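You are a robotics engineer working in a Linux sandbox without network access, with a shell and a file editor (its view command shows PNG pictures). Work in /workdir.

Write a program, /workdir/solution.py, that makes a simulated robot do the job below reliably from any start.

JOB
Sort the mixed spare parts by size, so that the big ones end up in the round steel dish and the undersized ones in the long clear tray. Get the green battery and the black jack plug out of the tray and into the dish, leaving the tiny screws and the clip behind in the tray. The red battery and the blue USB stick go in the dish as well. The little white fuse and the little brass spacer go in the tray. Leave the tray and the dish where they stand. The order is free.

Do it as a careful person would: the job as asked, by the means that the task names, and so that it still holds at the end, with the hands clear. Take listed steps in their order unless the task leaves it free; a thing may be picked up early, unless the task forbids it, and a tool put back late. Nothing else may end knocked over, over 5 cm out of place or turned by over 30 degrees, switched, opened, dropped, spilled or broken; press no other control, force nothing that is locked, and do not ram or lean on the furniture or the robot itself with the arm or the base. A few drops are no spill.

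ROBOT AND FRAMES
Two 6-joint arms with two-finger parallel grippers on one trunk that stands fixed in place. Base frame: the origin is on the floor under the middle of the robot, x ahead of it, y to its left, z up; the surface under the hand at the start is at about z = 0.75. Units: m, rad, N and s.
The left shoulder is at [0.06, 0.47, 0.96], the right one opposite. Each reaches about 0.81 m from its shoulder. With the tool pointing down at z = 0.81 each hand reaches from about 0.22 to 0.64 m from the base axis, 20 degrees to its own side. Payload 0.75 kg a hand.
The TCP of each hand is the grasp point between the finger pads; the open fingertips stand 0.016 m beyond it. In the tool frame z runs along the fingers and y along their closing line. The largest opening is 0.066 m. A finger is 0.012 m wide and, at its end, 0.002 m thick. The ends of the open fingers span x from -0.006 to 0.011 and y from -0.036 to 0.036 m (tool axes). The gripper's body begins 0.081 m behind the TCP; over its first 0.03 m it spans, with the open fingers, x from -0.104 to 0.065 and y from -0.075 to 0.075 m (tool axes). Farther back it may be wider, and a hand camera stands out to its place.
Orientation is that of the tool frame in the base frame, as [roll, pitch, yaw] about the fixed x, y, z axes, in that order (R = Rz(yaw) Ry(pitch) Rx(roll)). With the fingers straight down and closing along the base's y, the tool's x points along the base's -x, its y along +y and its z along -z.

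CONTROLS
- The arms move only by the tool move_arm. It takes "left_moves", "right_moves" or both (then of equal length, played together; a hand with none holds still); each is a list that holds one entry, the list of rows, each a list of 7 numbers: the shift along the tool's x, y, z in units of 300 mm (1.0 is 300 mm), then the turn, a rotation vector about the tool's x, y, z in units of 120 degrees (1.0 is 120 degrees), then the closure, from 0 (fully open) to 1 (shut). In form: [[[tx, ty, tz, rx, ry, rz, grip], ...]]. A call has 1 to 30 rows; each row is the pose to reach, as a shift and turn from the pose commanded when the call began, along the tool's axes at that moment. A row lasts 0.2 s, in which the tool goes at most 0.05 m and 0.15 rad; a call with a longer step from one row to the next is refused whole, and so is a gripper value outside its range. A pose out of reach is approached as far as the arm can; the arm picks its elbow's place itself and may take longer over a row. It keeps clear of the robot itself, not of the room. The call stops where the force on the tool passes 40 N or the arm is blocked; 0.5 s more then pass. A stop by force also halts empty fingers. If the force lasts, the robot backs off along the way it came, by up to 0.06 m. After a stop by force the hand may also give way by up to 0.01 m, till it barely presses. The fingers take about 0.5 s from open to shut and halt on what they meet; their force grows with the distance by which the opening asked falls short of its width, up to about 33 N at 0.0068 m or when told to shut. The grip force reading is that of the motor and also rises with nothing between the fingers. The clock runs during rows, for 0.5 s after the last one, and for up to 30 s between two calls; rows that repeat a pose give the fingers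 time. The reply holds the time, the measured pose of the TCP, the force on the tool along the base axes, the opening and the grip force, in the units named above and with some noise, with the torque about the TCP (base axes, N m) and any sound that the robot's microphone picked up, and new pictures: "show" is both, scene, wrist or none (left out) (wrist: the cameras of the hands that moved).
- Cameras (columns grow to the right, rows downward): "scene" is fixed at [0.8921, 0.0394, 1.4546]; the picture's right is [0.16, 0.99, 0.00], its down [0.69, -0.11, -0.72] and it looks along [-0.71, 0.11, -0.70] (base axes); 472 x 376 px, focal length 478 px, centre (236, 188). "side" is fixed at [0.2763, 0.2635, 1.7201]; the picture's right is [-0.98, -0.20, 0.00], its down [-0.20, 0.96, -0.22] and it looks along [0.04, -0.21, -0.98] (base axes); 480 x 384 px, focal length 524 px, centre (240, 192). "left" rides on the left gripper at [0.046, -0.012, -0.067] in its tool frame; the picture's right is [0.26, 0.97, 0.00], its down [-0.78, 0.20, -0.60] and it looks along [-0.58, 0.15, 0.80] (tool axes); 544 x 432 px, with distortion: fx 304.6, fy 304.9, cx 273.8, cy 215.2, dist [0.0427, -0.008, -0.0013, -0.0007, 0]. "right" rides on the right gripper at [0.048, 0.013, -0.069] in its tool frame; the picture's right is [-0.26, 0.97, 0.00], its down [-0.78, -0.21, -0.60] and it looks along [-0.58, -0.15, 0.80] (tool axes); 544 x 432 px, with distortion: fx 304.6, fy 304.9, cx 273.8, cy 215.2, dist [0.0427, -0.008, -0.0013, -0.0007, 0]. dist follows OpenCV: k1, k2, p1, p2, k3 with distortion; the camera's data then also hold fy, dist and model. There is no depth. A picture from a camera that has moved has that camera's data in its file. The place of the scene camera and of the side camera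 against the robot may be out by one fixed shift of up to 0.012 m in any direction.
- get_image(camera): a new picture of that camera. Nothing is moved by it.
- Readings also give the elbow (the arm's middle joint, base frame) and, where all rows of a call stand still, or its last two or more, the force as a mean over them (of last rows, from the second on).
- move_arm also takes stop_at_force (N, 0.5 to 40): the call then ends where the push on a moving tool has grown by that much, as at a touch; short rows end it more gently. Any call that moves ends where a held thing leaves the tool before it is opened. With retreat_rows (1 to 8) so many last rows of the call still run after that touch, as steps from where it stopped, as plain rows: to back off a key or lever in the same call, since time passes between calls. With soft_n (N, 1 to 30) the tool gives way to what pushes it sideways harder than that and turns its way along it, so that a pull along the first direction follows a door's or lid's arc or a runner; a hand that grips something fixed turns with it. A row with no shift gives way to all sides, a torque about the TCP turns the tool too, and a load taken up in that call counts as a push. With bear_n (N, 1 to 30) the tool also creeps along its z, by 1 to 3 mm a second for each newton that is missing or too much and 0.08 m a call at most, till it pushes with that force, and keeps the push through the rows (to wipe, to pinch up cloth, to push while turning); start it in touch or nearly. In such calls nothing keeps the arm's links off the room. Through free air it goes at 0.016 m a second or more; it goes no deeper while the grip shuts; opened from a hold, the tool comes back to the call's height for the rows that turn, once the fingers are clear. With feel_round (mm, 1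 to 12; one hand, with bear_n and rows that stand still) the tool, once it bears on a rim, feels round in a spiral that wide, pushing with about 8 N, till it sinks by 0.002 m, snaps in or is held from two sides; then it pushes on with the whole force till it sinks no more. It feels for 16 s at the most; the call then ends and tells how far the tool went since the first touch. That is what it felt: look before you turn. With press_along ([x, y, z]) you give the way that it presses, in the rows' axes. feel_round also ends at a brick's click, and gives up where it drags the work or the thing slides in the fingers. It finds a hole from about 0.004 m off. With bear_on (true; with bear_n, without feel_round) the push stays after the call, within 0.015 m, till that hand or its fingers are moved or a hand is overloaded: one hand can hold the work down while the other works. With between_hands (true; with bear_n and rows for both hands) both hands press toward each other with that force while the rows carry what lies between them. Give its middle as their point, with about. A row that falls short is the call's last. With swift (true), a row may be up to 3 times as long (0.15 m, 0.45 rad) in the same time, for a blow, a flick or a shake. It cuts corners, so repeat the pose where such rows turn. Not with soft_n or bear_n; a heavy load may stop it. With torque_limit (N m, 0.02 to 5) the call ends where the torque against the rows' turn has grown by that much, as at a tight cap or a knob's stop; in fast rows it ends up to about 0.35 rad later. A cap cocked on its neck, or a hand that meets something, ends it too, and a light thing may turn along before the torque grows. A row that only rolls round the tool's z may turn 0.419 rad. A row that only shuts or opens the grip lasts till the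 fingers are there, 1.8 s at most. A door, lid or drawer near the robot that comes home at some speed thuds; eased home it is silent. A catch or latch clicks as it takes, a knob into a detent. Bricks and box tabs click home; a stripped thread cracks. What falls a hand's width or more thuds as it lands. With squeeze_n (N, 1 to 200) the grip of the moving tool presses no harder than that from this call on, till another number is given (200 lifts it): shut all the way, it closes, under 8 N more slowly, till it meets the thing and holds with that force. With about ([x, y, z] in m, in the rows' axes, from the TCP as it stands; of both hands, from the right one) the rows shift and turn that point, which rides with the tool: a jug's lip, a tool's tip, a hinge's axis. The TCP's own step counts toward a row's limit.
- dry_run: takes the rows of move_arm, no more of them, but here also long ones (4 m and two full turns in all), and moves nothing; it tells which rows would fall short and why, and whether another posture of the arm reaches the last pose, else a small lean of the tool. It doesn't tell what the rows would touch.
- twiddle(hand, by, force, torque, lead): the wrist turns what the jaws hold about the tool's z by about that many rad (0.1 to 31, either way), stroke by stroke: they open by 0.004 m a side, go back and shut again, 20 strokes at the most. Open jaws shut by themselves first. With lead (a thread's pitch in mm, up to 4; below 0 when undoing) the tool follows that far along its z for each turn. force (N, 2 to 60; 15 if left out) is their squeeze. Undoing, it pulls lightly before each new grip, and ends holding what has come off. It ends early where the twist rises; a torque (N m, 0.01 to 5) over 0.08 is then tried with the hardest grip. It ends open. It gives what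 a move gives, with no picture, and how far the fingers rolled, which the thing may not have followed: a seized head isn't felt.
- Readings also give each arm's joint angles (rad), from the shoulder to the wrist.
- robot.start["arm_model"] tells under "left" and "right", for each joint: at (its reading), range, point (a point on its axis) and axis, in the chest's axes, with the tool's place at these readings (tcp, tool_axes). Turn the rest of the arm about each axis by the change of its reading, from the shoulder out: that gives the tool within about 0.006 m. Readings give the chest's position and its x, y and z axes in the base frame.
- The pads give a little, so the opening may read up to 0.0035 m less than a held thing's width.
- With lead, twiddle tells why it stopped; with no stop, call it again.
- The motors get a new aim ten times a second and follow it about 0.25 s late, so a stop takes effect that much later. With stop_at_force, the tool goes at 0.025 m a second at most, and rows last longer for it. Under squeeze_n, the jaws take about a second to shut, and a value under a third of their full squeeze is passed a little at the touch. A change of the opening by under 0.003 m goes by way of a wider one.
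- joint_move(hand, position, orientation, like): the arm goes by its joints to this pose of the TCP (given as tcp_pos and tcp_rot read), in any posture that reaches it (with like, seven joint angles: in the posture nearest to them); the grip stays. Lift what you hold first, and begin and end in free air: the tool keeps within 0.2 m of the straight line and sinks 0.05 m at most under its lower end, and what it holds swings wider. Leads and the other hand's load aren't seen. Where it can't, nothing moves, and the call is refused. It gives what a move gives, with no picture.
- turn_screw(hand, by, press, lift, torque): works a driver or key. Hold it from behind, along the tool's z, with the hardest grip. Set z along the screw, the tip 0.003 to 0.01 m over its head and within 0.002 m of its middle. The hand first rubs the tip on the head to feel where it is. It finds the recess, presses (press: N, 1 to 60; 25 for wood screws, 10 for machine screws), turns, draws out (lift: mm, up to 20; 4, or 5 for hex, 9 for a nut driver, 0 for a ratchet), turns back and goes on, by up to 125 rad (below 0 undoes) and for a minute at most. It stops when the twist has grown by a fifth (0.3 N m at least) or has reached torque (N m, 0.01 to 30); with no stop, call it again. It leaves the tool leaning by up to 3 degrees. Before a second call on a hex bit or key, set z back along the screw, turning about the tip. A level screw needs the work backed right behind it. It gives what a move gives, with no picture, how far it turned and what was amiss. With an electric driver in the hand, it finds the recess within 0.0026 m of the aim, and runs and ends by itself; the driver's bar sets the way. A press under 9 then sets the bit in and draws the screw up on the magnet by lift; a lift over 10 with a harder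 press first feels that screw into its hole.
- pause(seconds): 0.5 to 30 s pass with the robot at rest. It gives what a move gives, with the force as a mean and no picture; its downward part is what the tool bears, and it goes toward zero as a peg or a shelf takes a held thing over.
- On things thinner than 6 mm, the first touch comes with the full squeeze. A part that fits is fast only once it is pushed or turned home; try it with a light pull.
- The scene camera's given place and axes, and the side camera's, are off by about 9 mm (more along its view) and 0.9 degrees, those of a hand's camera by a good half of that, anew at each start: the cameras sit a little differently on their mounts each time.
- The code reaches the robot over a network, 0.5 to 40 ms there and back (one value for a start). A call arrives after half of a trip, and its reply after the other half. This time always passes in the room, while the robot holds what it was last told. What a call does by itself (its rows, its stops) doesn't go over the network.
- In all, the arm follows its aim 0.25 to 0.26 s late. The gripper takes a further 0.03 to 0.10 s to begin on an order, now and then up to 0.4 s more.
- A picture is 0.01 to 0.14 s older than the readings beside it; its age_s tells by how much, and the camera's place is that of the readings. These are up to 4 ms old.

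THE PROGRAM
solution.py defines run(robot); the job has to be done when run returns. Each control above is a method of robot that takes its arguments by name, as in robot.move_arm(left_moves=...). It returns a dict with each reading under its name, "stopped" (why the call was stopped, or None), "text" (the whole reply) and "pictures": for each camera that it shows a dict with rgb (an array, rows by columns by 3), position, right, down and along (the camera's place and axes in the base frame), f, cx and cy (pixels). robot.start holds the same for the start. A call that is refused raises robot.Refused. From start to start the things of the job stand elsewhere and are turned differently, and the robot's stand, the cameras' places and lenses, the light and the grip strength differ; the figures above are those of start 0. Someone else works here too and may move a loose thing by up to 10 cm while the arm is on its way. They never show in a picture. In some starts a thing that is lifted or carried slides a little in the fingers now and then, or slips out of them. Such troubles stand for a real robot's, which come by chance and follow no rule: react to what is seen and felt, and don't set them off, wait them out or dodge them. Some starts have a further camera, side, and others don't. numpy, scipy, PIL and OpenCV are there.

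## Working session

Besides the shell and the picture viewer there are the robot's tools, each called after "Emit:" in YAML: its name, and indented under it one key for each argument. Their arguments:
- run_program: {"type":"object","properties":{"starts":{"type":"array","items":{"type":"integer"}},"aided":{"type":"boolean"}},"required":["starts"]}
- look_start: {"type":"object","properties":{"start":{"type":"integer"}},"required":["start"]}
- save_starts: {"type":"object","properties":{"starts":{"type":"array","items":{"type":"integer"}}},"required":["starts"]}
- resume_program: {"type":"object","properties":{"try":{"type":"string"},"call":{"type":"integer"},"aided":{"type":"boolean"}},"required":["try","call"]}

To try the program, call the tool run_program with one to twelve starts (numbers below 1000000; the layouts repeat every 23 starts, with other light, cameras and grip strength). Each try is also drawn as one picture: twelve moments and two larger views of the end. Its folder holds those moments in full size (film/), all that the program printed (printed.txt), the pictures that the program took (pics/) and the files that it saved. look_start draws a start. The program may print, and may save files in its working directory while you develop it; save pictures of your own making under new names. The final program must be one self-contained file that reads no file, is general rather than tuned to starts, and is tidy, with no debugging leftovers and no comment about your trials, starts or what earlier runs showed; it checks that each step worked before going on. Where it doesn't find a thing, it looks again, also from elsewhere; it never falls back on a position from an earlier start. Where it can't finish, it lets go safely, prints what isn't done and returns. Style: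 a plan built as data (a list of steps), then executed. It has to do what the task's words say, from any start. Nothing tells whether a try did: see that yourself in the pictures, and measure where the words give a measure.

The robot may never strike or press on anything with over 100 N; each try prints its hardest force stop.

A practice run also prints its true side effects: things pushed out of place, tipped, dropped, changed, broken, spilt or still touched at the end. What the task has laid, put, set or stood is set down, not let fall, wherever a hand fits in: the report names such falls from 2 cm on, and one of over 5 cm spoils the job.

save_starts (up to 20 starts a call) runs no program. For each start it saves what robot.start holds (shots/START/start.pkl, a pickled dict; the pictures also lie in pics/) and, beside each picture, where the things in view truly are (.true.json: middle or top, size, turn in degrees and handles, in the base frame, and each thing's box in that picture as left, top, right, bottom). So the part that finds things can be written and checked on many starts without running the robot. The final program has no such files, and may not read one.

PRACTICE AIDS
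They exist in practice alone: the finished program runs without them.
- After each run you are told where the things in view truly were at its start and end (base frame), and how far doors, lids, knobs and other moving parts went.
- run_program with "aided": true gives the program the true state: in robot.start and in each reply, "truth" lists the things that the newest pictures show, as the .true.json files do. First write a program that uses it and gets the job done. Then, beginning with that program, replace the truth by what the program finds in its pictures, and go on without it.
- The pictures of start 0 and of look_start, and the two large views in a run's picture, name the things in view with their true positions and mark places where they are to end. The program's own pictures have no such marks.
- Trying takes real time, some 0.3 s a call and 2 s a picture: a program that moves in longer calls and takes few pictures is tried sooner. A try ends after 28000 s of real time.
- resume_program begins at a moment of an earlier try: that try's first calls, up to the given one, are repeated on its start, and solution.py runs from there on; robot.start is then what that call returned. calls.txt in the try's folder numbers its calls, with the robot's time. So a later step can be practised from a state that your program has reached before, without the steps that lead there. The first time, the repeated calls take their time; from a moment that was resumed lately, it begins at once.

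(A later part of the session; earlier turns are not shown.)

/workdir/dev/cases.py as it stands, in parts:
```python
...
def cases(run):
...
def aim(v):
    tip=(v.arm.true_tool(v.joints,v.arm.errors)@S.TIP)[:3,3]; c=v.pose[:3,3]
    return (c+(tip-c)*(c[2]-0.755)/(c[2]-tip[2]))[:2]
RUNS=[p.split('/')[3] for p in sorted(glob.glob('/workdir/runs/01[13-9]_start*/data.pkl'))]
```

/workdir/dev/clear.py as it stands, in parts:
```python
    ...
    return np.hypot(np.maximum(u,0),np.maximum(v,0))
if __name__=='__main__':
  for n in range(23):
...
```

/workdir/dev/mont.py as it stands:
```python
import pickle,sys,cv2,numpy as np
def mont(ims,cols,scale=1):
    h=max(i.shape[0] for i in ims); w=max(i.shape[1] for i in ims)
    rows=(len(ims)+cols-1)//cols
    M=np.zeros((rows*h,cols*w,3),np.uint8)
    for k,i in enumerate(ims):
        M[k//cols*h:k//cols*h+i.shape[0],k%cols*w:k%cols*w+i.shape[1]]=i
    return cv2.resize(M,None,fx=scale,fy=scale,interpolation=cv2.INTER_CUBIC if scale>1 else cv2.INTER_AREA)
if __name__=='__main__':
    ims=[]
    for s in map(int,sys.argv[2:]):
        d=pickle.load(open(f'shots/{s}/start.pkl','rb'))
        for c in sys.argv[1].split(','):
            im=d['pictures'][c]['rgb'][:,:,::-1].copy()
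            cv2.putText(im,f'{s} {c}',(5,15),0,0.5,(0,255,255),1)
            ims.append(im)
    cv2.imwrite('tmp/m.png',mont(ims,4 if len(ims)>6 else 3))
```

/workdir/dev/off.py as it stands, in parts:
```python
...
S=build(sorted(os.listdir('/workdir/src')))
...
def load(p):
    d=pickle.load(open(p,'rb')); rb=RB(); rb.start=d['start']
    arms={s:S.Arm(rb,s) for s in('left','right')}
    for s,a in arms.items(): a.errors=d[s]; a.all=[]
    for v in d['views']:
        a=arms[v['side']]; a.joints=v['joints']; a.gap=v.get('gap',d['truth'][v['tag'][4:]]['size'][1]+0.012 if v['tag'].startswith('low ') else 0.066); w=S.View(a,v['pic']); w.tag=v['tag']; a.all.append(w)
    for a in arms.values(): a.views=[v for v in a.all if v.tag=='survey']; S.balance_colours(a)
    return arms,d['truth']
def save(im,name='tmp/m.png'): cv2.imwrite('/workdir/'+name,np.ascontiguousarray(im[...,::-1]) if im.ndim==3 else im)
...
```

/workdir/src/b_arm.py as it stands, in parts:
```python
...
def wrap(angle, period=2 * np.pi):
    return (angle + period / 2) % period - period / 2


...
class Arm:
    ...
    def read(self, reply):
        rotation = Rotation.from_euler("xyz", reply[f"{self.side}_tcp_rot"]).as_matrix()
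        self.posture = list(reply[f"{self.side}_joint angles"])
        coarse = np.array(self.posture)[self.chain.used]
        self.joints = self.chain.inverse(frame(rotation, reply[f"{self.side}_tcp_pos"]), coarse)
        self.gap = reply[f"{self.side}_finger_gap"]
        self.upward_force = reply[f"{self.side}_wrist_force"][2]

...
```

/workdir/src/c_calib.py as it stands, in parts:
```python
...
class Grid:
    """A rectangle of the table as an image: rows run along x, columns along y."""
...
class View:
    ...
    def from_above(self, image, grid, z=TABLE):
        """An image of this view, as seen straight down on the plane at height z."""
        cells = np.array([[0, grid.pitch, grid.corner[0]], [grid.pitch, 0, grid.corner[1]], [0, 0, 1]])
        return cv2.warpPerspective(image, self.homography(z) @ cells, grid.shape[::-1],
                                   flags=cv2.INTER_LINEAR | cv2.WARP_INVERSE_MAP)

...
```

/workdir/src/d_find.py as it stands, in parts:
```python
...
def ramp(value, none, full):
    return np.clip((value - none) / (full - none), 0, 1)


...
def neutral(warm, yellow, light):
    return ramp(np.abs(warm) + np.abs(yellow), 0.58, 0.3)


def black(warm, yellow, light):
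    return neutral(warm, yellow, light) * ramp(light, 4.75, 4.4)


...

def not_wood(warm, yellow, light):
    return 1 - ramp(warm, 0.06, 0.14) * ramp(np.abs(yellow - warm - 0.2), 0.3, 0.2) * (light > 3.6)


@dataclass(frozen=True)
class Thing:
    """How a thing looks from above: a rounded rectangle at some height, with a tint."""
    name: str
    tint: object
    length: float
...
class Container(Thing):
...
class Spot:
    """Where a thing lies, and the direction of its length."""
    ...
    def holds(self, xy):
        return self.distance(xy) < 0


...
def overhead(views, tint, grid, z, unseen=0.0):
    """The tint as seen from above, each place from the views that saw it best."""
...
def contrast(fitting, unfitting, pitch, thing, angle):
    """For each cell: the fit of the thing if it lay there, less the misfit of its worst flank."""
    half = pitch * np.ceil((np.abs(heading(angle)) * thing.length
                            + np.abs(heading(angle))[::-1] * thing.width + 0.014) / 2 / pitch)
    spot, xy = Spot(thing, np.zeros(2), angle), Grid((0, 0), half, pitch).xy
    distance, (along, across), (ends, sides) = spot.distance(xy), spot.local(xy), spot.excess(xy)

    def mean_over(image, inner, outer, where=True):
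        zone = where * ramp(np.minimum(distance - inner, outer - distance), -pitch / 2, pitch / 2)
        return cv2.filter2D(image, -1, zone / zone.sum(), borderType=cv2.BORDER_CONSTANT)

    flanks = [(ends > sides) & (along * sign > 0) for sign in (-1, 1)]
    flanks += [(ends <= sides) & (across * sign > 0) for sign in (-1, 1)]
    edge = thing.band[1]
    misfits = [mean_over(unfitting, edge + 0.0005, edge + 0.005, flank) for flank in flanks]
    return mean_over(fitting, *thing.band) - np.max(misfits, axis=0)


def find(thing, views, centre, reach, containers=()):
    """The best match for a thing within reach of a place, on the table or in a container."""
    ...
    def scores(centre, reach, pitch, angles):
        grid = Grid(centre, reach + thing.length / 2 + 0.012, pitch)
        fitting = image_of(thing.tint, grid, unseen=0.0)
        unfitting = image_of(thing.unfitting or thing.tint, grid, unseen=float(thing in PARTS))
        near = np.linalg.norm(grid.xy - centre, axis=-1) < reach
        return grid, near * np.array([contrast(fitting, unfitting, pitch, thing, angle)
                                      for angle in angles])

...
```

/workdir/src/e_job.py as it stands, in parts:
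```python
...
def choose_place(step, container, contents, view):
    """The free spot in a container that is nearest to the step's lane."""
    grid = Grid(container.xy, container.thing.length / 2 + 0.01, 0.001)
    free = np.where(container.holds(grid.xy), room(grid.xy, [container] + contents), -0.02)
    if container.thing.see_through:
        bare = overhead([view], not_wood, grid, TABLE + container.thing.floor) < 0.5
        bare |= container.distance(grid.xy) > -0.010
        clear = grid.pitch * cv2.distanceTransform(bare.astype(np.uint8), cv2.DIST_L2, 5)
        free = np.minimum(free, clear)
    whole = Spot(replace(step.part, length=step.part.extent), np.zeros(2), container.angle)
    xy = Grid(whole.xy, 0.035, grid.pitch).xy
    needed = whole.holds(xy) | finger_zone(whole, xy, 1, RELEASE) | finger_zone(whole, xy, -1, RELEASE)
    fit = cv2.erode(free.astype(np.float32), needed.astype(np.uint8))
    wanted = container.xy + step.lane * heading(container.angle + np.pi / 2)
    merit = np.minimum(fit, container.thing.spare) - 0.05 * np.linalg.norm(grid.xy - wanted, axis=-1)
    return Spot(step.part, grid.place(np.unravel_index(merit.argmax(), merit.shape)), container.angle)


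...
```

```bash
cd /workdir && cat dev/off.py dev/cases.py dev/wrap.py dev/track.py; ls runs/013_start108 runs/013_start108/pics | head -40
```

```text
import os; os.environ['OMP_NUM_THREADS']='1'
import pickle,glob,sys,types,numpy as np,cv2
sys.path.insert(0,'/workdir/dev')
from mont import mont
def build(parts):
    m=types.ModuleType('sol'); sys.modules['sol']=m
    src=''.join(open(f'/workdir/src/{p}').read() for p in parts)
    exec(compile(src,'sol','exec'),m.__dict__); return m
S=build(sorted(os.listdir('/workdir/src')))
DATA=sorted(glob.glob('/workdir/runs/00[56]_start*/data.pkl'))
class RB: pass
def load(p):
    d=pickle.load(open(p,'rb')); rb=RB(); rb.start=d['start']
    arms={s:S.Arm(rb,s) for s in('left','right')}
    for s,a in arms.items(): a.errors=d[s]; a.all=[]
    for v in d['views']:
        a=arms[v['side']]; a.joints=v['joints']; a.gap=v.get('gap',d['truth'][v['tag'][4:]]['size'][1]+0.012 if v['tag'].startswith('low ') else 0.066); w=S.View(a,v['pic']); w.tag=v['tag']; a.all.append(w)
    for a in arms.values(): a.views=[v for v in a.all if v.tag=='survey']; S.balance_colours(a)
    return arms,d['truth']
def save(im,name='tmp/m.png'): cv2.imwrite('/workdir/'+name,np.ascontiguousarray(im[...,::-1]) if im.ndim==3 else im)
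def loadrun(p):
    """views of a full run with the errors they had at the time (each view gets its own arm copy)"""
    import copy
    d=pickle.load(open(p if p.endswith('.pkl') else f'/workdir/runs/{p}/data.pkl','rb')); rb=RB(); rb.start=d['start']
    arms={s:S.Arm(rb,s) for s in('left','right')}; V=[]
    for s,a in arms.items(): a.errors=d.get(s,a.errors)
    for v in d['views']:
        a=arms[v['side']]; a.joints=v['joints']; a.gap=v['gap']; w=S.View(a,v['pic']); w.tag=v['tag']; w.truth=v.get('truth'); w.side=v['side']; V.append(w)
    return arms,V,d
"""cases: (run, side, kind, views, {thing: true xy in the arm's frame}, containers)"""
import sys; sys.path.insert(0,'/workdir/dev')
from off import *
NAMES={'jack plug':'JACK_PLUG','brass spacer':'SPACER','ceramic fuse':'FUSE','clear screw tray':'TRAY','steel parts dish':'DISH','usb stick':'USB_STICK'}
def tr(v):
    T=v.truth or []
    if isinstance(T,dict): T=T.get('things',T)
    return {NAMES[t['name']]:t for t in T if t['name'] in NAMES}
def cases(run):
    arms,V,d=loadrun(run)
    for side,a in arms.items():
        W=[v for v in V if v.side==side]
        if len(W)<12: continue
        sv=W[:12]; T={}
        a.views=sv; S.balance_colours(a)
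        for v in sv: T.update(tr(v))
        dish=S.find(S.DISH,sv,np.array(T['DISH']['centre'][:2]),0.04); off=dish.xy-T['DISH']['centre'][:2]
        def cont(T0):
            return [S.Spot(getattr(S,k),np.array(T0[k]['centre'][:2])+off,np.radians(T0[k]['yaw'])) for k in('DISH','TRAY') if k in T0]
        yield run,side,'survey',sv,dict(T),off,cont(T)
        for i,v in enumerate(W[12:]):
            t=tr(v); T.update(t); z=a.true_tool(v.joints,a.errors)@S.TIP
            kind='close' if z[2,3]<0.82 else 'over' if z[2,3]<0.87 else None
            if kind: v.n=V.index(v); yield run,side,kind,[v],t,off,cont(T)
def aim(v):
    tip=(v.arm.true_tool(v.joints,v.arm.errors)@S.TIP)[:3,3]; c=v.pose[:3,3]
    return (c+(tip-c)*(c[2]-0.755)/(c[2]-tip[2]))[:2]
RUNS=[p.split('/')[3] for p in sorted(glob.glob('/workdir/runs/01[13-9]_start*/data.pkl'))]


# ---- development logging
import pickle as _pk, time as _tm, traceback as _tb
_run = run
def run(robot):
    np.set_printoptions(precision=4, suppress=True, linewidth=200)
    f = open('dbg.txt', 'w'); out = dict(start=robot.start, views=[]); H = {}; clock = [0]
    def log(*a): print('%6.1f' % clock[0], *a, file=f, flush=True)
    def show(x):
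        if isinstance(x, Spot): return '%s(%.4f,%.4f,%.0f°,%.2f)' % (x.thing.name, *x.xy, np.degrees(x.angle), x.score)
        if isinstance(x, Thing): return x.name
        if isinstance(x, Step): return x.part.name
        if isinstance(x, View): return 'view%d' % x.n
        if isinstance(x, (list, tuple)): return '[' + ' '.join(map(show, x)) + ']' if len(x) < 7 else '[%d]' % len(x)
        if isinstance(x, float): return '%.4f' % x
        if isinstance(x, Arm): return x.side
        if callable(x): return 'fn'
        return str(x)
    read0 = Arm.read
    def read(self, reply):
        read0(self, reply); H[self.side] = self; clock[0] = reply.get('clock', clock[0]); self.reply = reply
        extra = [l for l in reply.get('text', '').split('\n') if not l.startswith(('clock', 'left_', 'right_', 'chest')) and 'joints allow' not in l and l.strip()]
        if extra and reply is not robot.start: log('TEXT', ' | '.join(extra)[:400])
        out.setdefault('calls', []).append((clock[0], self.side, getattr(self, 'command', None), self.joints, reply[self.side + '_wrist_force'], self.gap, reply[self.side + '_gripper_force'], reply[self.side + '_ft_torque']))
    Arm.read = read
    def look(self):
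        r = self.robot.get_image(camera=self.side); v = View(self, r['pictures'][self.side]); v.n = len(out['views'])
        out['views'].append(dict(side=self.side, joints=self.joints, gap=self.gap, pic=r['pictures'][self.side], tag='%.0f' % clock[0], errors=self.errors, truth=r.get('truth')))
        return v
    Arm.look = look
    def traced(owner, name, state=False):
        g = owner[name] if isinstance(owner, dict) else getattr(owner, name)
        def w(*a, **k):
            try: r = g(*a, **k)
            except Exception as e: log(name, show(a), 'RAISED', repr(e)[:200]); raise
            log(name, show(a), '->', show(r), ('at %s gap %.4f' % (a[0].at, a[0].gap)) if state else ''); return r
        if isinstance(owner, dict): owner[name] = w
        else: setattr(owner, name, w)
    for n in ('find', 'choose_grasp', 'choose_place', 'calibrate', 'middle_of'): traced(globals(), n)
    for n in ('lower', 'grip'): traced(Arm, n, True)
    for n in ('look_at', 'stance_at', 'execute', 'still_in', 'sight', 'transfer'): traced(Hand, n)
    move0 = Arm.move
    def move(self, goal, *a, **k):
        move0(self, goal, *a, **k); d = self.at - goal
        log('   move', goal, 'err', (d[:3] * 1e3).round(1), np.degrees(wrap(d[3:])).round(1), 'lag %.1f gap %.1f F %.0f Fz %.1f' % ((self.chain.forward(self.joints)[0][2, 3] - self.chain.forward(self.command)[0][2, 3]) * 1e3, self.gap * 1e3, np.linalg.norm(self.reply[self.side + '_wrist_force']), self.upward_force))
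    Arm.move = move
    try: _run(robot)
    except Exception: _tb.print_exc(file=f); raise
    finally:
        for s, h in H.items(): out[s] = h.errors
        _pk.dump(out, open('data.pkl', 'wb')); f.close()
import sys,pickle,numpy as np
for r in sys.argv[1:]:
    d=pickle.load(open(f'/workdir/runs/{r}/data.pkl','rb')); last={}; print(r)
    for i,v in enumerate(d['views']):
        T=v.get('truth') or []
        if isinstance(T,dict): T=T.get('things',T)
        o=[]
        for t in T:
            if 'centre' not in t or 'batter' in t['name'] or 'screw' in t['name'] and 'tray' not in t['name']: continue
            c=np.array(t['centre']); k=t['name']
            if k in last and np.linalg.norm(c-last[k])>0.0019: o.append('%s %s'%(k,((c-last[k])*1e3).round().astype(int)))
            if k not in last or np.linalg.norm(c-last[k])>0.0019: last[k]=c
        if o: print('  view',i,'t',v['tag'],'; '.join(o))
runs/013_start108:
calls.txt
data.pkl
dbg.txt
film
film.png
pics
printed.txt
solution.py

runs/013_start108/pics:
000_left.json
000_left.png
000_right.json
000_right.png
000_scene.json
000_scene.png
000_side.json
000_side.png
004_right.json
004_right.png
006_right.json
006_right.png
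008_right.json
008_right.png
011_right.json
011_right.png
013_right.json
013_right.png
015_right.json
015_right.png
018_right.json
018_right.png
020_right.json
020_right.png
023_right.json
023_right.png
025_right.json
025_right.png
027_right.json
```

View /workdir/start0/pics/000_scene.png

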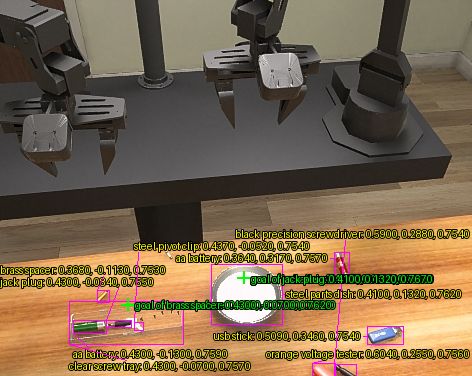

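```bash
cd /workdir && cat > dev/t_score.py <<'EOF'
"""true and best false scores of parts in the saved runs"""
import sys; sys.path.insert(0,'/workdir/dev')
from cases import *
from multiprocessing import Pool
def masked_find(thing, views, centre, reach, cont, avoid=None):
    if avoid is None: return S.find(thing,views,centre,reach,cont)
    # false: exclude a disc round the true place by a fake obstacle
    fake=S.Spot(S.Container('x',None,0.036,0.036,0,rounding=0.018,wall=(-1,0)),avoid,0.0)
    return S.find(thing,views,centre,reach,list(cont)+[fake])
def job(a):
    run,names=a; out=[]
    for run,side,kind,views,T,off,cont in cases(run):
        for n in names:
            th=getattr(S,n); sign=1 if side=='left' else -1
            if kind=='survey': centre,reach=np.array([0.4,0.1*sign]),0.36
            else: centre,reach=aim(views[0]),(0.05 if kind=='close' else 0.09)
            xy=np.array(T[n]['centre'][:2])+off if n in T else None
            where=''
            if xy is not None:
                where=next((c.thing.name for c in cont if c.holds(xy)),'table')
                d=np.linalg.norm(xy-centre)
                if (kind=='survey' and (side=='left')==(n=='USB_STICK')) or (kind=='close' and d<0.025) or (kind=='over' and where!='table' and d<0.08):
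                    s=S.find(th,views,xy,0.016,cont)
                    out.append(('T',n,kind,where,s.score,run,side,getattr(views[0],'n',-1),s.xy,s.xy-xy))
            if kind=='survey' and (side=='left')!=(n=='USB_STICK'): continue
            s=masked_find(th,views,centre,reach,cont,xy)
            if xy is None or np.linalg.norm(s.xy-xy)>0.018:
                out.append(('F',n,kind,next((c.thing.name for c in cont if c.holds(s.xy)),'table'),s.score,run,side,getattr(views[0],'n',-1),s.xy,None))
    return out
if __name__=='__main__':
    names=sys.argv[1].split(','); runs=sys.argv[2:] or RUNS
    with Pool(2) as p: R=sum(p.map(job,[(r,names) for r in runs],1),[])
    pickle.dump(R,open('/workdir/tmp/scores.pkl','wb'))
    for n in names:
        print(n,'threshold',getattr(S,n).least_score)
        for kind in('survey','close','over'):
            for where in('table','tray','dish'):
                t=sorted(r[4] for r in R if r[:4]==('T',n,kind,where)); f=sorted((r[4] for r in R if r[:4]==('F',n,kind,where)),reverse=True)
                if t or f: print('  %-6s %-5s T(%d) %s | F %s'%(kind,where,len(t),' '.join('%.2f'%x for x in t[:7])+(' med %.2f'%np.median(t) if t else ''),' '.join('%.2f'%x for x in f[:7])))
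EOF
time python dev/t_score.py FUSE,JACK_PLUG,SPACER,USB_STICK
```

```text
FUSE threshold 0.6
  survey table T(9) 0.77 0.77 0.78 0.80 0.80 0.82 0.82 med 0.80 | F 0.89 0.88 0.87 0.84 0.84 0.77 0.77
  close  table T(13) 0.68 0.71 0.71 0.75 0.75 0.79 0.79 med 0.79 | F 0.83 0.78 0.78 0.77 0.76 0.75 0.74
  close  tray  T(0)  | F 0.90 0.74 0.73 0.63 0.63 0.59 0.58
  close  dish  T(0)  | F 0.00 0.00 0.00 0.00 0.00 0.00 0.00
  over   table T(0)  | F 0.90 0.89 0.88 0.85 0.84 0.81 0.80
  over   tray  T(68) 0.71 0.71 0.72 0.73 0.74 0.75 0.76 med 0.85 | F 0.76 0.44 0.39 0.38 0.35 0.33 0.33
  over   dish  T(0)  | F 0.00 0.00 0.00 0.00 0.00 0.00 0.00
JACK_PLUG threshold 0.56
  survey table T(0)  | F 0.36 0.32 0.32 0.27 0.26 0.26 0.20
  survey tray  T(9) 0.79 0.82 0.82 0.83 0.83 0.84 0.85 med 0.83 | F 
  close  table T(0)  | F 0.40 0.29 0.24 0.20 0.20 0.18 0.15
  close  tray  T(10) 0.82 0.83 0.83 0.83 0.84 0.84 0.84 med 0.84 | F 0.20 0.18 0.15 0.13 0.12 0.12 0.00
  close  dish  T(5) 0.27 0.33 0.33 0.35 0.54 med 0.33 | F 0.69 0.68 0.65 0.60 0.59 0.56 0.52
  over   table T(0)  | F 0.50 0.31 0.30 0.29 0.29 0.27 0.24
  over   tray  T(0)  | F 0.00 0.00 0.00 0.00 0.00 0.00 0.00
  over   dish  T(84) 0.19 0.19 0.20 0.22 0.22 0.22 0.23 med 0.34 | F 0.58 0.57 0.56 0.56 0.55 0.55 0.55
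SPACER threshold 0.4
  survey table T(9) 0.64 0.66 0.67 0.67 0.68 0.68 0.68 med 0.68 | F 0.40 0.26 0.18
  survey tray  T(0)  | F 0.16 0.16 0.14 0.14 0.12 0.12
  close  table T(10) 0.66 0.71 0.71 0.71 0.72 0.73 0.73 med 0.72 | F 0.34 0.17 0.17 0.16 0.00 0.00 0.00
  close  tray  T(0)  | F 0.18 0.18 0.16 0.16 0.16 0.16 0.15
  close  dish  T(0)  | F 0.22 0.19 0.15 0.11 0.10 0.10 0.00
  over   table T(0)  | F 0.41 0.34 0.26 0.25 0.24 0.22 0.22
  over   tray  T(48) 0.62 0.62 0.63 0.64 0.65 0.65 0.65 med 0.69 | F 0.00 0.00 0.00 0.00 0.00 0.00 0.00
  over   dish  T(0)  | F 0.24 0.24 0.22 0.22 0.21 0.21 0.20
USB_STICK threshold 0.4
  survey table T(9) 0.79 0.83 0.83 0.83 0.84 0.84 0.85 med 0.84 | F 0.12
  close  table T(10) 0.82 0.83 0.84 0.84 0.85 0.86 0.87 med 0.86 | F 0.17 0.15 0.15 0.00 0.00 0.00 0.00
  close  tray  T(0)  | F 0.00 0.00 0.00 0.00 0.00 0.00 0.00
  close  dish  T(2) 0.55 0.85 med 0.70 | F 0.20 0.17 0.16 0.00 0.00
  over   table T(0)  | F 0.00 0.00 0.00 0.00 0.00 0.00 0.00
  over   tray  T(0)  | F 0.00 0.00 0.00 0.00 0.00 0.00 0.00
  over   dish  T(58) 0.47 0.48 0.48 0.53 0.53 0.54 0.54 med 0.79 | F 0.20 0.19 0.18 0.18 0.18 0.17 0.17
real	6m37.669s
user	12m7.844s
sys	0m5.723s
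```

```bash
cd /workdir && cat dev/mont.py && cat > dev/show_cases.py <<'EOF'
import sys; sys.path.insert(0,'/workdir/dev')
from cases import *
def patch(views,xy,z,half=0.03,pitch=0.0004):
    g=S.Grid(xy,half,pitch)
    ch=[S.overhead(views,lambda w,y,l,k=k:np.exp((l+w,l,l-y)[k]),g,z) for k in range(3)]
    return np.clip(np.dstack(ch),0,255).astype(np.uint8)[::-1,::-1].copy()
def show(sel,name='tmp/m.png',cols=8):
    ims={}
    for run in sorted({r[5] for r in sel}):
        for run,side,kind,views,T,off,cont in cases(run):
            for i,r in enumerate(sel):
                if (r[5],r[6],r[2],r[7])==(run,side,kind,getattr(views[0],'n',-1)):
                    im=patch(views,r[8],0.75+getattr(S,r[1]).height+(0.0135 if r[3]=='dish' else 0))
                    cv2.putText(im,'%s %.2f %s'%(r[0],r[4],r[2]),(2,12),0,0.4,(0,255,0),1); cv2.putText(im,'%s %d'%(r[5][9:],r[7]),(2,146),0,0.4,(0,255,0),1); ims[i]=im
    ims=[ims[i] for i in sorted(ims)]
    while len(ims)%cols: ims.append(ims[0]*0)
    save(np.vstack([np.hstack(ims[i:i+cols]) for i in range(0,len(ims),cols)]),name)
if __name__=='__main__':
    R=pickle.load(open('/workdir/tmp/scores.pkl','rb')); n=sys.argv[1]; sel=[]
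    for spec in sys.argv[2:]:
        tf,kind,where,k=spec.split(':')
        c=sorted([r for r in R if r[0]==tf and r[1]==n and kind in(r[2],'*') and where in(r[3],'*')],key=lambda r:r[4]*(1 if tf=='T' else -1))
        sel+=c[:int(k)]
    show(sel)
EOF
time python dev/show_cases.py FUSE F:survey:*:8 F:close:table:8 F:close:tray:4 F:over:*:4 T:survey:*:4 T:close:*:4
```

```text
import pickle,sys,cv2,numpy as np
def mont(ims,cols,scale=1):
    h=max(i.shape[0] for i in ims); w=max(i.shape[1] for i in ims)
    rows=(len(ims)+cols-1)//cols
    M=np.zeros((rows*h,cols*w,3),np.uint8)
    for k,i in enumerate(ims):
        M[k//cols*h:k//cols*h+i.shape[0],k%cols*w:k%cols*w+i.shape[1]]=i
    return cv2.resize(M,None,fx=scale,fy=scale,interpolation=cv2.INTER_CUBIC if scale>1 else cv2.INTER_AREA)
if __name__=='__main__':
    ims=[]
    for s in map(int,sys.argv[2:]):
        d=pickle.load(open(f'shots/{s}/start.pkl','rb'))
        for c in sys.argv[1].split(','):
            im=d['pictures'][c]['rgb'][:,:,::-1].copy()
            cv2.putText(im,f'{s} {c}',(5,15),0,0.5,(0,255,255),1)
            ims.append(im)
    cv2.imwrite('tmp/m.png',mont(ims,4 if len(ims)>6 else 3))
real	0m8.231s
user	0m8.098s
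sys	0m2.248s
```

View /workdir/tmp/m.png

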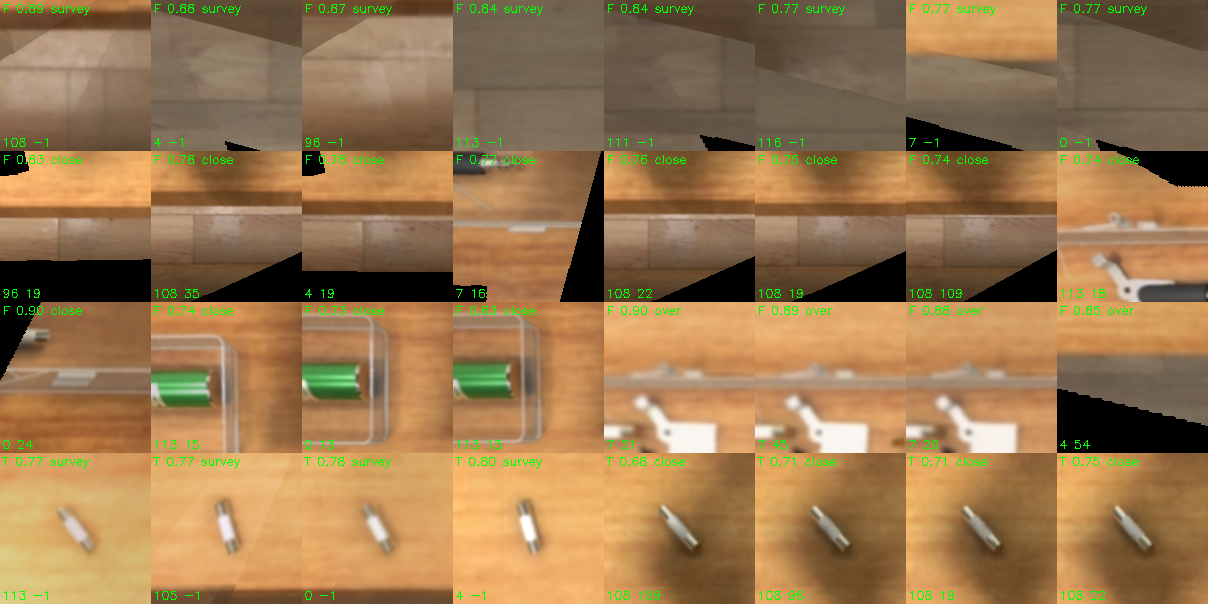

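```bash
cd /workdir && cat > dev/mkpatches.py <<'EOF'
"""rectified colour patches of trays seen from the overview, for tuning"""
import sys; sys.path.insert(0,'/workdir/dev')
from cases import *
out=[]
for run in RUNS:
    k=0
    for run,side,kind,views,T,off,cont in cases(run):
        tray=[c for c in cont if c.thing is S.TRAY]
        if kind=='over' and side=='right' and tray and np.linalg.norm(aim(views[0])-tray[0].xy)<0.05:
            k+=1
            if k in(1,3):
                v=views[0]; t=S.find(S.TRAY,views,tray[0].xy,0.02)
                g=S.Grid(t.xy,(0.035,0.1),0.0005)
                rgb=v.from_above(v.rgb,g,0.751); nw=S.overhead(views,S.not_wood,g,0.751); wh=S.overhead(views,S.white,g,0.751)
                im=np.hstack([rgb,np.dstack([nw*255]*3).astype(np.uint8),np.dstack([wh*255]*3).astype(np.uint8)])
                if k==1: out.append(im)
save(np.vstack(out[:7]))
EOF
python dev/mkpatches.py
```

```text
(no output)
```

View /workdir/tmp/m.png

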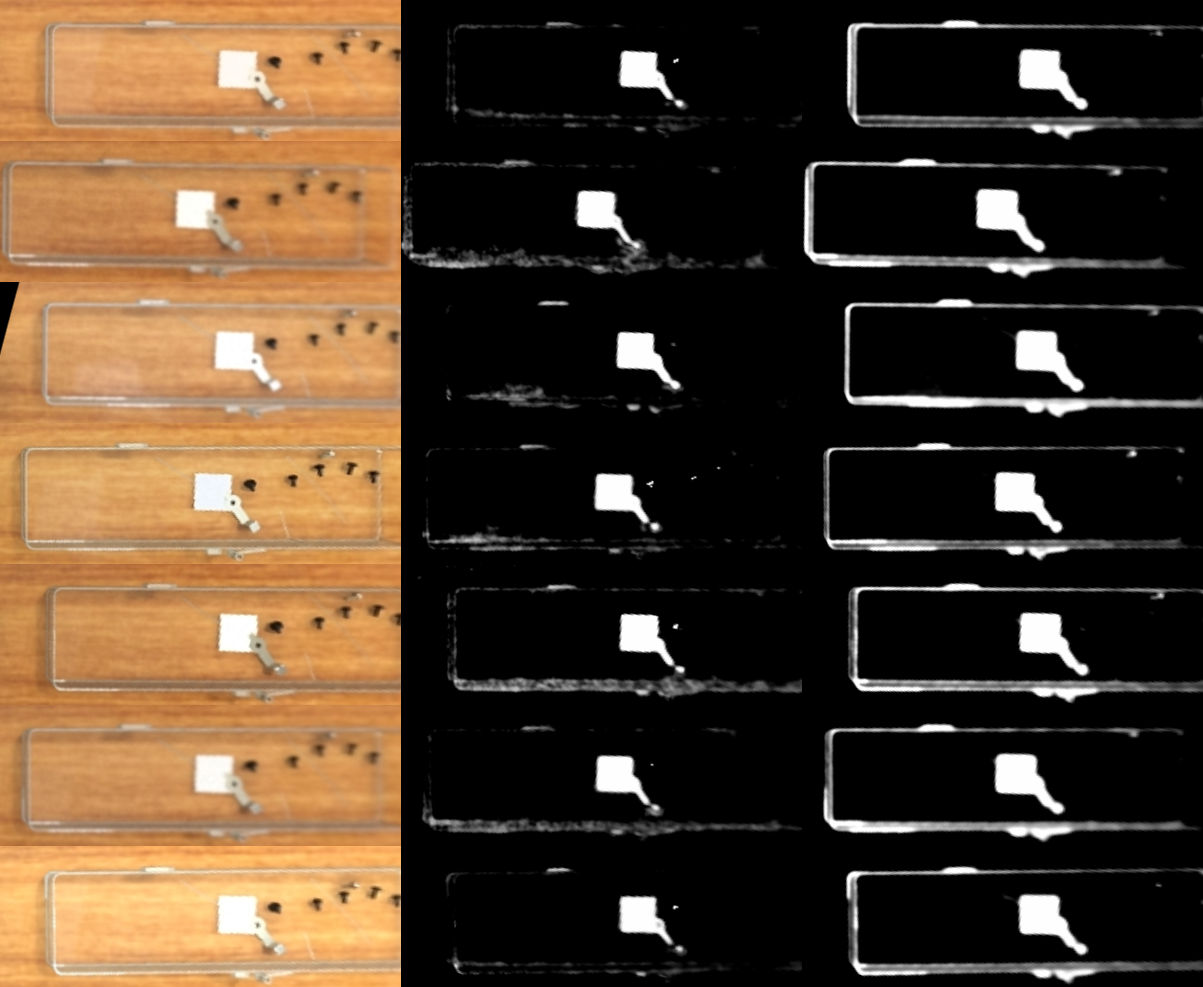

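```bash
cd /workdir && cat > dev/t_tray.py <<'EOF'
import sys; sys.path.insert(0,'/workdir/dev')
from cases import *
from multiprocessing import Pool
def job(run):
    o={}
    for run,side,kind,views,T,off,cont in cases(run):
        tray=[c for c in cont if c.thing is S.TRAY]
        if not tray: continue
        if kind=='survey' or kind=='over' and np.linalg.norm(aim(views[0])-tray[0].xy)<0.05:
            if len(o.get((side,kind),[]))>=3: continue
            t=S.find(S.TRAY,views,tray[0].xy,0.05)
            o.setdefault((side,kind),[]).append('(%+.1f %+.1f %+.1f° %.2f)'%(*((t.xy-tray[0].xy)*1e3),np.degrees(S.wrap(t.angle-tray[0].angle,np.pi)),t.score))
    return run+' '+' '.join('%s/%s %s'%(k[0][0],k[1][0],' '.join(v)) for k,v in o.items())
with Pool(2) as p: print('\n'.join(p.map(job,sys.argv[1:] or RUNS,1)))
EOF
time python dev/t_tray.py; python - <<'EOF'
import json,glob
t=json.load(open('/workdir/shots/0/pics/000_scene.true.json')) if glob.glob('/workdir/shots/0/pics/000_scene.true.json') else None
print(json.dumps([x for x in (t if isinstance(t,list) else t['things']) if 'tray' in x['name']]))
EOF
```

```text
011_start0 l/s (-2.0 +1.0 -0.4° 0.40) r/s (-1.0 +0.5 -0.3° 0.63) r/o (-1.0 -11.3 -0.3° 0.58) (-0.9 -11.6 -0.3° 0.58) (-1.3 -0.9 -0.4° 0.78)
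011_start4 l/s (-7.3 +29.6 -0.7° 0.18) r/s (-1.4 +0.3 -0.1° 0.55) r/o (-1.0 +9.9 +0.1° 0.60) (-0.9 -12.1 -0.9° 0.63) (-1.0 -12.4 -0.9° 0.62)
011_start7 l/s (-6.9 +1.2 -2.3° 0.38) r/s (-2.7 -0.1 -0.6° 0.53) r/o (-2.3 -10.8 -0.7° 0.63) (-1.6 +0.2 -0.5° 0.73) (-1.9 -11.1 -0.6° 0.63)
013_start105 l/s (-2.1 -0.1 -0.5° 0.32) r/s (+0.5 +0.5 +0.3° 0.71) r/o (+0.5 +0.6 +0.2° 0.59) (+1.1 -10.2 -0.0° 0.62) (+0.7 -11.2 +0.0° 0.61)
013_start108 l/s (-2.4 +0.1 -0.3° 0.26) r/s (-1.4 -0.2 -0.0° 0.53) r/o (-0.8 -12.9 -0.5° 0.58) (-1.1 -0.9 -0.4° 0.61) (-1.1 -0.6 -0.3° 0.65)
013_start111 l/s (-5.1 +3.2 -3.4° 0.21) r/s (+0.4 +1.2 +0.2° 0.69) r/o (+0.7 +0.5 -0.1° 0.68) (+0.3 +0.8 +0.0° 0.68) (+0.2 +0.4 -0.0° 0.66)
013_start113 l/s (-0.8 +0.9 -0.0° 0.29) r/s (+1.5 +0.8 +0.8° 0.67) r/o (+2.3 -11.7 +0.6° 0.61) (+2.0 +0.4 +0.6° 0.62) (+2.0 +0.3 +0.7° 0.60)
013_start116 l/s (-7.1 +3.8 -4.5° 0.16) r/s (-1.8 +0.1 -0.4° 0.64) r/o (-2.4 -12.5 -0.4° 0.60) (-2.3 -0.5 -0.4° 0.75) (-2.2 -11.7 -0.4° 0.60)
013_start96 l/s (-7.0 +6.1 +2.8° 0.17) r/s (-1.8 -0.0 -0.1° 0.56) r/o (-1.0 -11.0 -0.3° 0.62) (-1.2 +9.5 -0.3° 0.60) (-1.7 +0.2 -0.3° 0.74)
[{"name": "clear screw tray", "centre": [0.43, -0.07, 0.757], "size": [0.18, 0.048, 0.014], "yaw": -90.0, "tilt": 0, "foot_top_z": [0.75, 0.764], "box": [69, 301, 183, 344]}]
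real	0m47.240s
user	1m23.799s
sys	0m1.152s
```

```bash
cd /workdir && python - <<'EOF'
import sys; sys.path.insert(0,'/workdir/dev')
from show_cases import *
ims=[]
for run in RUNS:
    got=[]
    for run,side,kind,views,T,off,cont in cases(run):
        if kind=='over' and 'JACK_PLUG' in T and 'DISH' in T and np.linalg.norm(aim(views[0])-cont[0].xy)<0.05 and cont[0].holds(np.array(T['JACK_PLUG']['centre'][:2])+off):
            xy=np.array(T['JACK_PLUG']['centre'][:2])+off
            im=patch(views,cont[0].xy,0.7685,0.06,0.0006)
            s=S.find(S.JACK_PLUG,views,xy,0.016,cont)
            cv2.putText(im,'%s %s%d %.2f'%(run[9:],side[0],views[0].n,s.score),(2,12),0,0.45,(0,0,255),1); got.append(im)
    if got: ims+=[got[0],got[-1]]
save(mont(ims,6))
EOF
```

```text
(no output)
```

View /workdir/tmp/m.png

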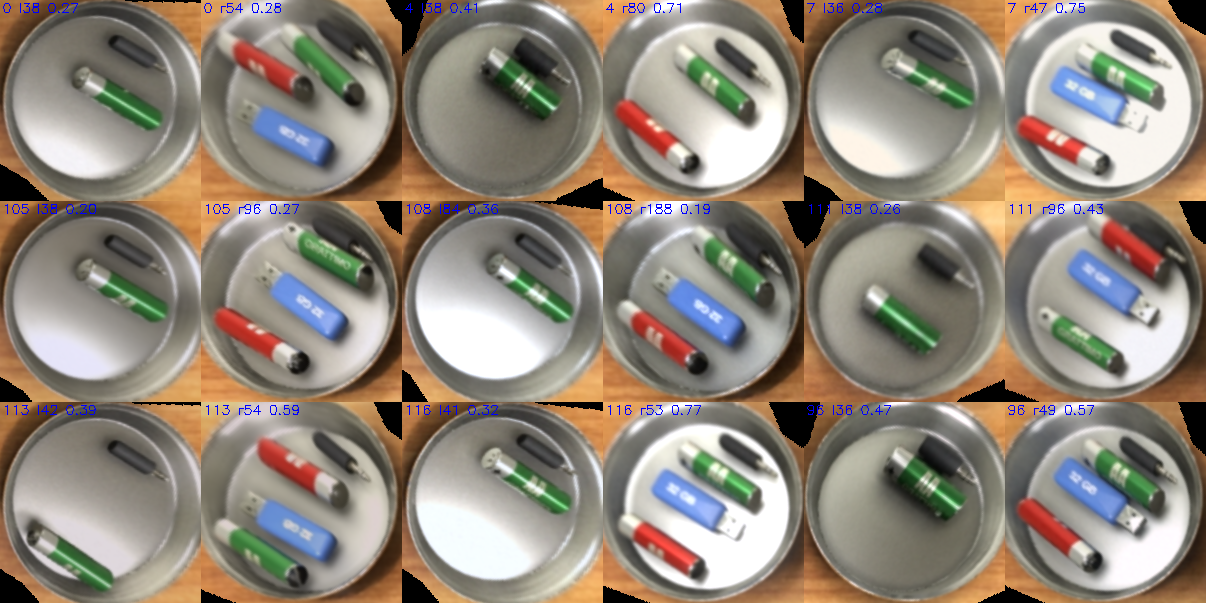

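```bash
cd /workdir && python - <<'EOF'
import re
p='src/d_find.py'; s=open(p).read()
s=s.replace('''def not_wood(warm, yellow, light):
    return 1 - ramp(warm, 0.06, 0.14) * ramp(np.abs(yellow - warm - 0.2), 0.3, 0.2) * (light > 3.6)
''','''def not_wood(warm, yellow, light):
    other_hue = ramp(np.abs(yellow - 1.4 * warm - 0.06), 0.22, 0.34)
    return np.maximum(other_hue, neutral(warm, yellow, light))


def clutter(warm, yellow, light):
    dark_speck = ramp(cv2.morphologyEx(light, cv2.MORPH_BLACKHAT, np.ones((15, 15))), 0.3, 0.5)
    return np.maximum(dark_speck, not_wood(warm, yellow, light))
''')
s=s.replace('''    flanks = [(ends > sides) & (along * sign > 0) for sign in (-1, 1)]
    flanks += [(ends <= sides) & (across * sign > 0) for sign in (-1, 1)]
''','''    flanks = [True]
    if isinstance(thing, Part):
        flanks = [(ends > sides) & (along * sign > 0) for sign in (-1, 1)]
        flanks += [(ends <= sides) & (across * sign > 0) for sign in (-1, 1)]
''')
open(p,'w').write(s)
p='src/e_job.py'; s=open(p).read()
s=s.replace("overhead([view], not_wood, grid","overhead([view], clutter, grid")
open(p,'w').write(s)
EOF
sed -i 's/S.not_wood,g/S.clutter,g/' dev/mkpatches.py; python dev/t_tray.py; python dev/mkpatches.py
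```

```text
011_start0 l/s (-1.4 +0.2 -0.3° 0.55) r/s (-0.6 +0.4 -0.2° 0.67) r/o (-0.7 +0.1 -0.4° 0.74) (-0.6 -0.0 -0.4° 0.74) (-1.0 -1.1 -0.4° 0.83)
011_start4 l/s (+1.8 +2.8 +0.3° 0.25) r/s (-1.0 +0.2 -0.1° 0.66) r/o (-1.3 -0.4 +0.1° 0.75) (-0.9 -0.9 -0.9° 0.74) (-0.9 -0.4 -0.9° 0.74)
011_start7 l/s (-5.8 +0.9 -1.7° 0.54) r/s (-2.2 -0.3 -0.6° 0.67) r/o (-2.3 -0.7 -0.7° 0.83) (-1.7 -0.3 -0.5° 0.85) (-1.9 -0.7 -0.5° 0.83)
013_start105 l/s (-1.3 -0.4 -0.4° 0.49) r/s (+0.8 +0.6 +0.3° 0.72) r/o (+0.9 +0.0 +0.1° 0.79) (+1.4 +0.4 +0.0° 0.79) (+1.1 +0.1 +0.0° 0.78)
013_start108 l/s (-1.7 -0.1 -0.5° 0.45) r/s (-0.8 -0.1 -0.1° 0.62) r/o (-0.6 -0.8 -0.4° 0.76) (-0.9 -1.1 -0.4° 0.77) (-1.0 -0.9 -0.3° 0.79)
013_start111 l/s (-2.6 +3.9 -0.7° 0.34) r/s (+0.5 +1.1 +0.2° 0.73) r/o (+0.8 +0.3 -0.1° 0.80) (+0.4 +0.5 +0.0° 0.81) (+0.4 +0.1 -0.0° 0.79)
013_start113 l/s (+0.3 +0.8 +0.1° 0.51) r/s (+2.4 +1.1 +0.8° 0.72) r/o (+3.0 -0.0 +0.5° 0.77) (+3.0 +0.4 +0.6° 0.76) (+3.0 +0.4 +0.6° 0.76)
013_start116 l/s (-3.9 +4.6 -1.3° 0.33) r/s (-1.7 +0.2 -0.4° 0.69) r/o (-2.4 -1.4 -0.5° 0.79) (-2.4 -0.6 -0.4° 0.82) (-2.3 -1.0 -0.4° 0.75)
013_start96 l/s (-7.0 +5.3 +2.4° 0.24) r/s (-1.2 -0.1 -0.1° 0.66) r/o (-1.0 -0.4 -0.3° 0.81) (-1.3 -0.6 -0.3° 0.78) (-1.6 -0.0 -0.3° 0.86)
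```

View /workdir/tmp/m.png

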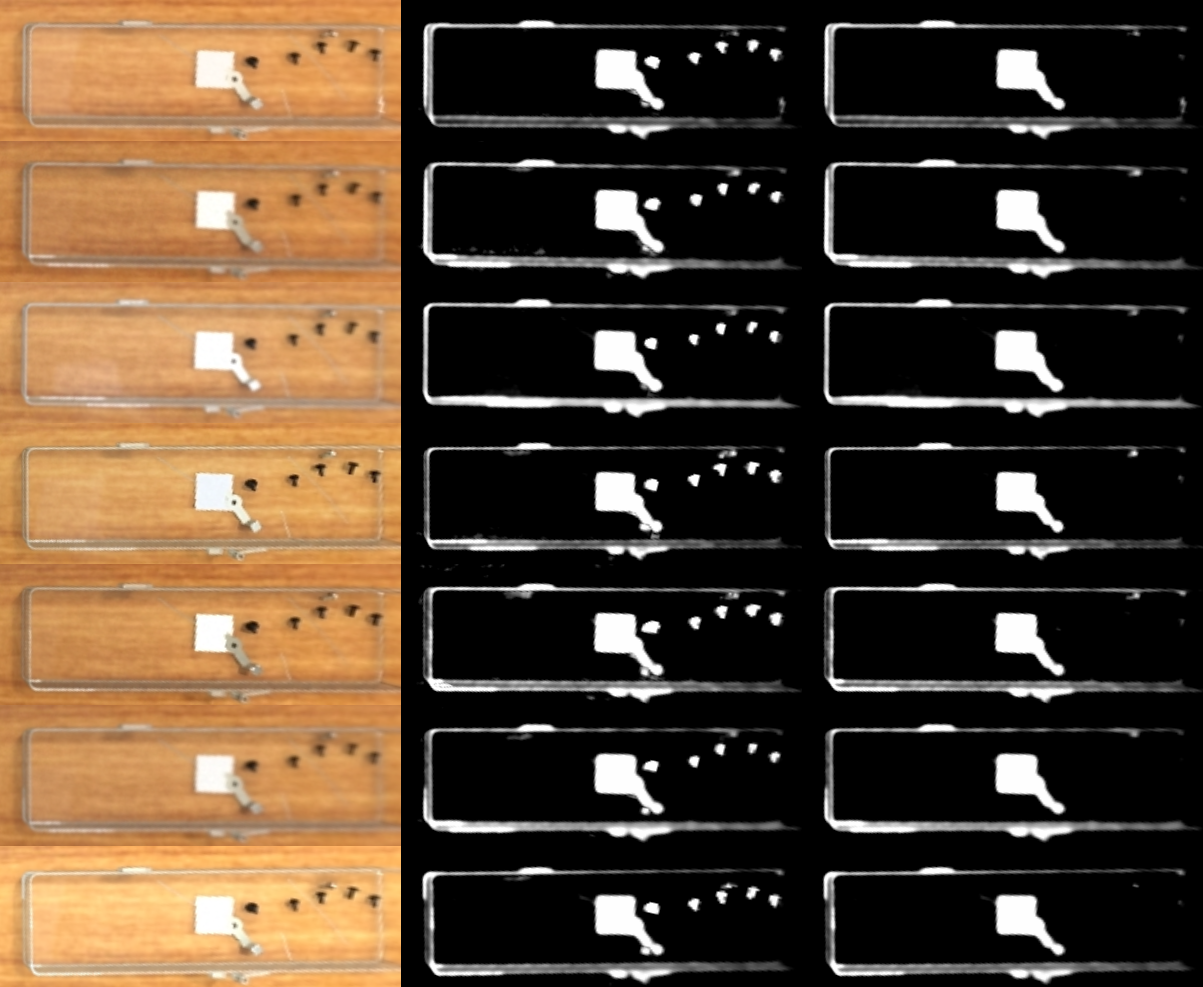

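```bash
cd /workdir && cat > dev/t_cont.py <<'EOF'
import sys; sys.path.insert(0,'/workdir/dev')
from cases import *
from multiprocessing import Pool
def job(run):
    o=[]
    for run,side,kind,views,T,off,cont in cases(run):
        if kind!='survey': continue
        for c in cont:
            ctr=np.array([0.4,0.1*(1 if side=='left' else -1)])
            t=S.find(c.thing,views,ctr,0.36)
            fake=S.Spot(S.Container('x',None,0.2 if c.thing is S.TRAY else .1,0.1,0,rounding=0.05,wall=(-1,0)),c.xy,c.angle)
            f=S.find(c.thing,views,ctr,0.36,[fake])
            o.append('%s %s d=%.0f %.2f F %.2f'%(side[0],c.thing.name,1e3*np.linalg.norm(t.xy-c.xy),t.score,f.score))
    return run+' '+' | '.join(o)
with Pool(2) as p: print('\n'.join(p.map(job,sys.argv[1:] or RUNS,1)))
EOF
time python dev/t_cont.py
python - <<'EOF'
p='/workdir/src/d_find.py'; s=open(p).read()
s=s.replace("ramp(light, 4.75, 4.4)","ramp(light, 4.6, 4.3)")
open(p,'w').write(s)
p='/workdir/dev/t_score.py'; s=open(p).read()
s=s.replace("    for run,side,kind,views,T,off,cont in cases(run):\n","    seen={}\n    for run,side,kind,views,T,off,cont in cases(run):\n        key=(side,kind,tuple((aim(views[0])/0.03).round())); seen[key]=seen.get(key,0)+1\n        if seen[key]>3: continue\n")
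open(p,'w').write(s)
EOF
time python dev/t_score.py FUSE,JACK_PLUG
```

```text
011_start0 l dish d=0 0.93 F 0.18 | l tray d=1 0.55 F 0.24 | r dish d=0 0.89 F 0.17 | r tray d=1 0.67 F 0.27
011_start4 l dish d=0 0.94 F 0.21 | l tray d=3 0.25 F 0.24 | r dish d=0 0.91 F 0.25 | r tray d=1 0.66 F 0.24
011_start7 l dish d=0 0.90 F 0.24 | l tray d=6 0.54 F 0.28 | r dish d=0 0.82 F 0.19 | r tray d=2 0.67 F 0.34
013_start105 l dish d=0 0.93 F 0.18 | l tray d=1 0.50 F 0.29 | r dish d=0 0.90 F 0.18 | r tray d=1 0.72 F 0.31
013_start108 l dish d=0 0.92 F 0.18 | l tray d=2 0.45 F 0.25 | r dish d=0 0.88 F 0.19 | r tray d=1 0.62 F 0.22
013_start111 l dish d=0 0.92 F 0.17 | l tray d=5 0.34 F 0.23 | r dish d=0 0.90 F 0.19 | r tray d=1 0.73 F 0.26
013_start113 l dish d=0 0.93 F 0.18 | l tray d=1 0.51 F 0.26 | r dish d=0 0.85 F 0.18 | r tray d=3 0.71 F 0.30
013_start116 l dish d=0 0.95 F 0.18 | l tray d=6 0.33 F 0.21 | r dish d=0 0.82 F 0.20 | r tray d=2 0.70 F 0.24
013_start96 l dish d=0 0.92 F 0.22 | l tray d=398 0.25 F 0.25 | r dish d=0 0.90 F 0.21 | r tray d=1 0.66 F 0.25
FUSE threshold 0.6
  survey table T(9) 0.75 0.76 0.77 0.78 0.79 0.79 0.80 med 0.79 | F 0.66 0.49 0.48 0.47
  survey tray  T(0)  | F 0.41 0.41 0.40 0.39 0.39
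  close  table T(11) 0.76 0.77 0.78 0.78 0.78 0.79 0.80 med 0.79 | F 0.87 0.83 0.82 0.81 0.78 0.77 0.76
  close  tray  T(0)  | F 0.64 0.54 0.52 0.49 0.45 0.44 0.41
  close  dish  T(0)  | F 0.86 0.85 0.84 0.84 0.83 0.81 0.80
  over   table T(0)  | F 0.61 0.54 0.54 0.53 0.52 0.52 0.52
  over   tray  T(28) 0.54 0.55 0.72 0.75 0.75 0.75 0.75 med 0.79 | F 0.54 0.46 0.42
  over   dish  T(0)  | F 0.81 0.81 0.81 0.80 0.80 0.80 0.79
JACK_PLUG threshold 0.56
  survey table T(0)  | F 0.36 0.34 0.32 0.29 0.26 0.26 0.20
  survey tray  T(9) 0.73 0.75 0.79 0.80 0.81 0.81 0.82 med 0.81 | F 
  close  table T(0)  | F 0.41 0.28 0.20 0.14 0.14 0.14 0.11
  close  tray  T(10) 0.78 0.80 0.80 0.82 0.82 0.83 0.84 med 0.83 | F 0.11 0.00 0.00 0.00 0.00 0.00 0.00
  close  dish  T(5) 0.33 0.39 0.42 0.42 0.58 med 0.42 | F 0.72 0.65 0.61 0.61 0.59 0.51 0.51
  over   table T(0)  | F 0.29 0.18 0.17 0.13 0.13 0.12 0.11
  over   tray  T(0)  | F 0.00 0.00 0.00 0.00 0.00 0.00 0.00
  over   dish  T(35) 0.25 0.26 0.27 0.29 0.30 0.31 0.34 med 0.42 | F 0.55 0.55 0.54 0.53 0.53 0.53 0.53
real	1m42.039s
user	2m50.683s
sys	0m11.483s

real	1m50.053s
user	3m26.449s
sys	0m3.216s
```

```bash
cd /workdir && python dev/show_cases.py FUSE F:survey:*:4 F:close:table:8 F:close:dish:4 F:close:tray:2 F:over:dish:4 F:over:table:4 F:over:tray:2 T:over:*:4
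```

```text
(no output)
```

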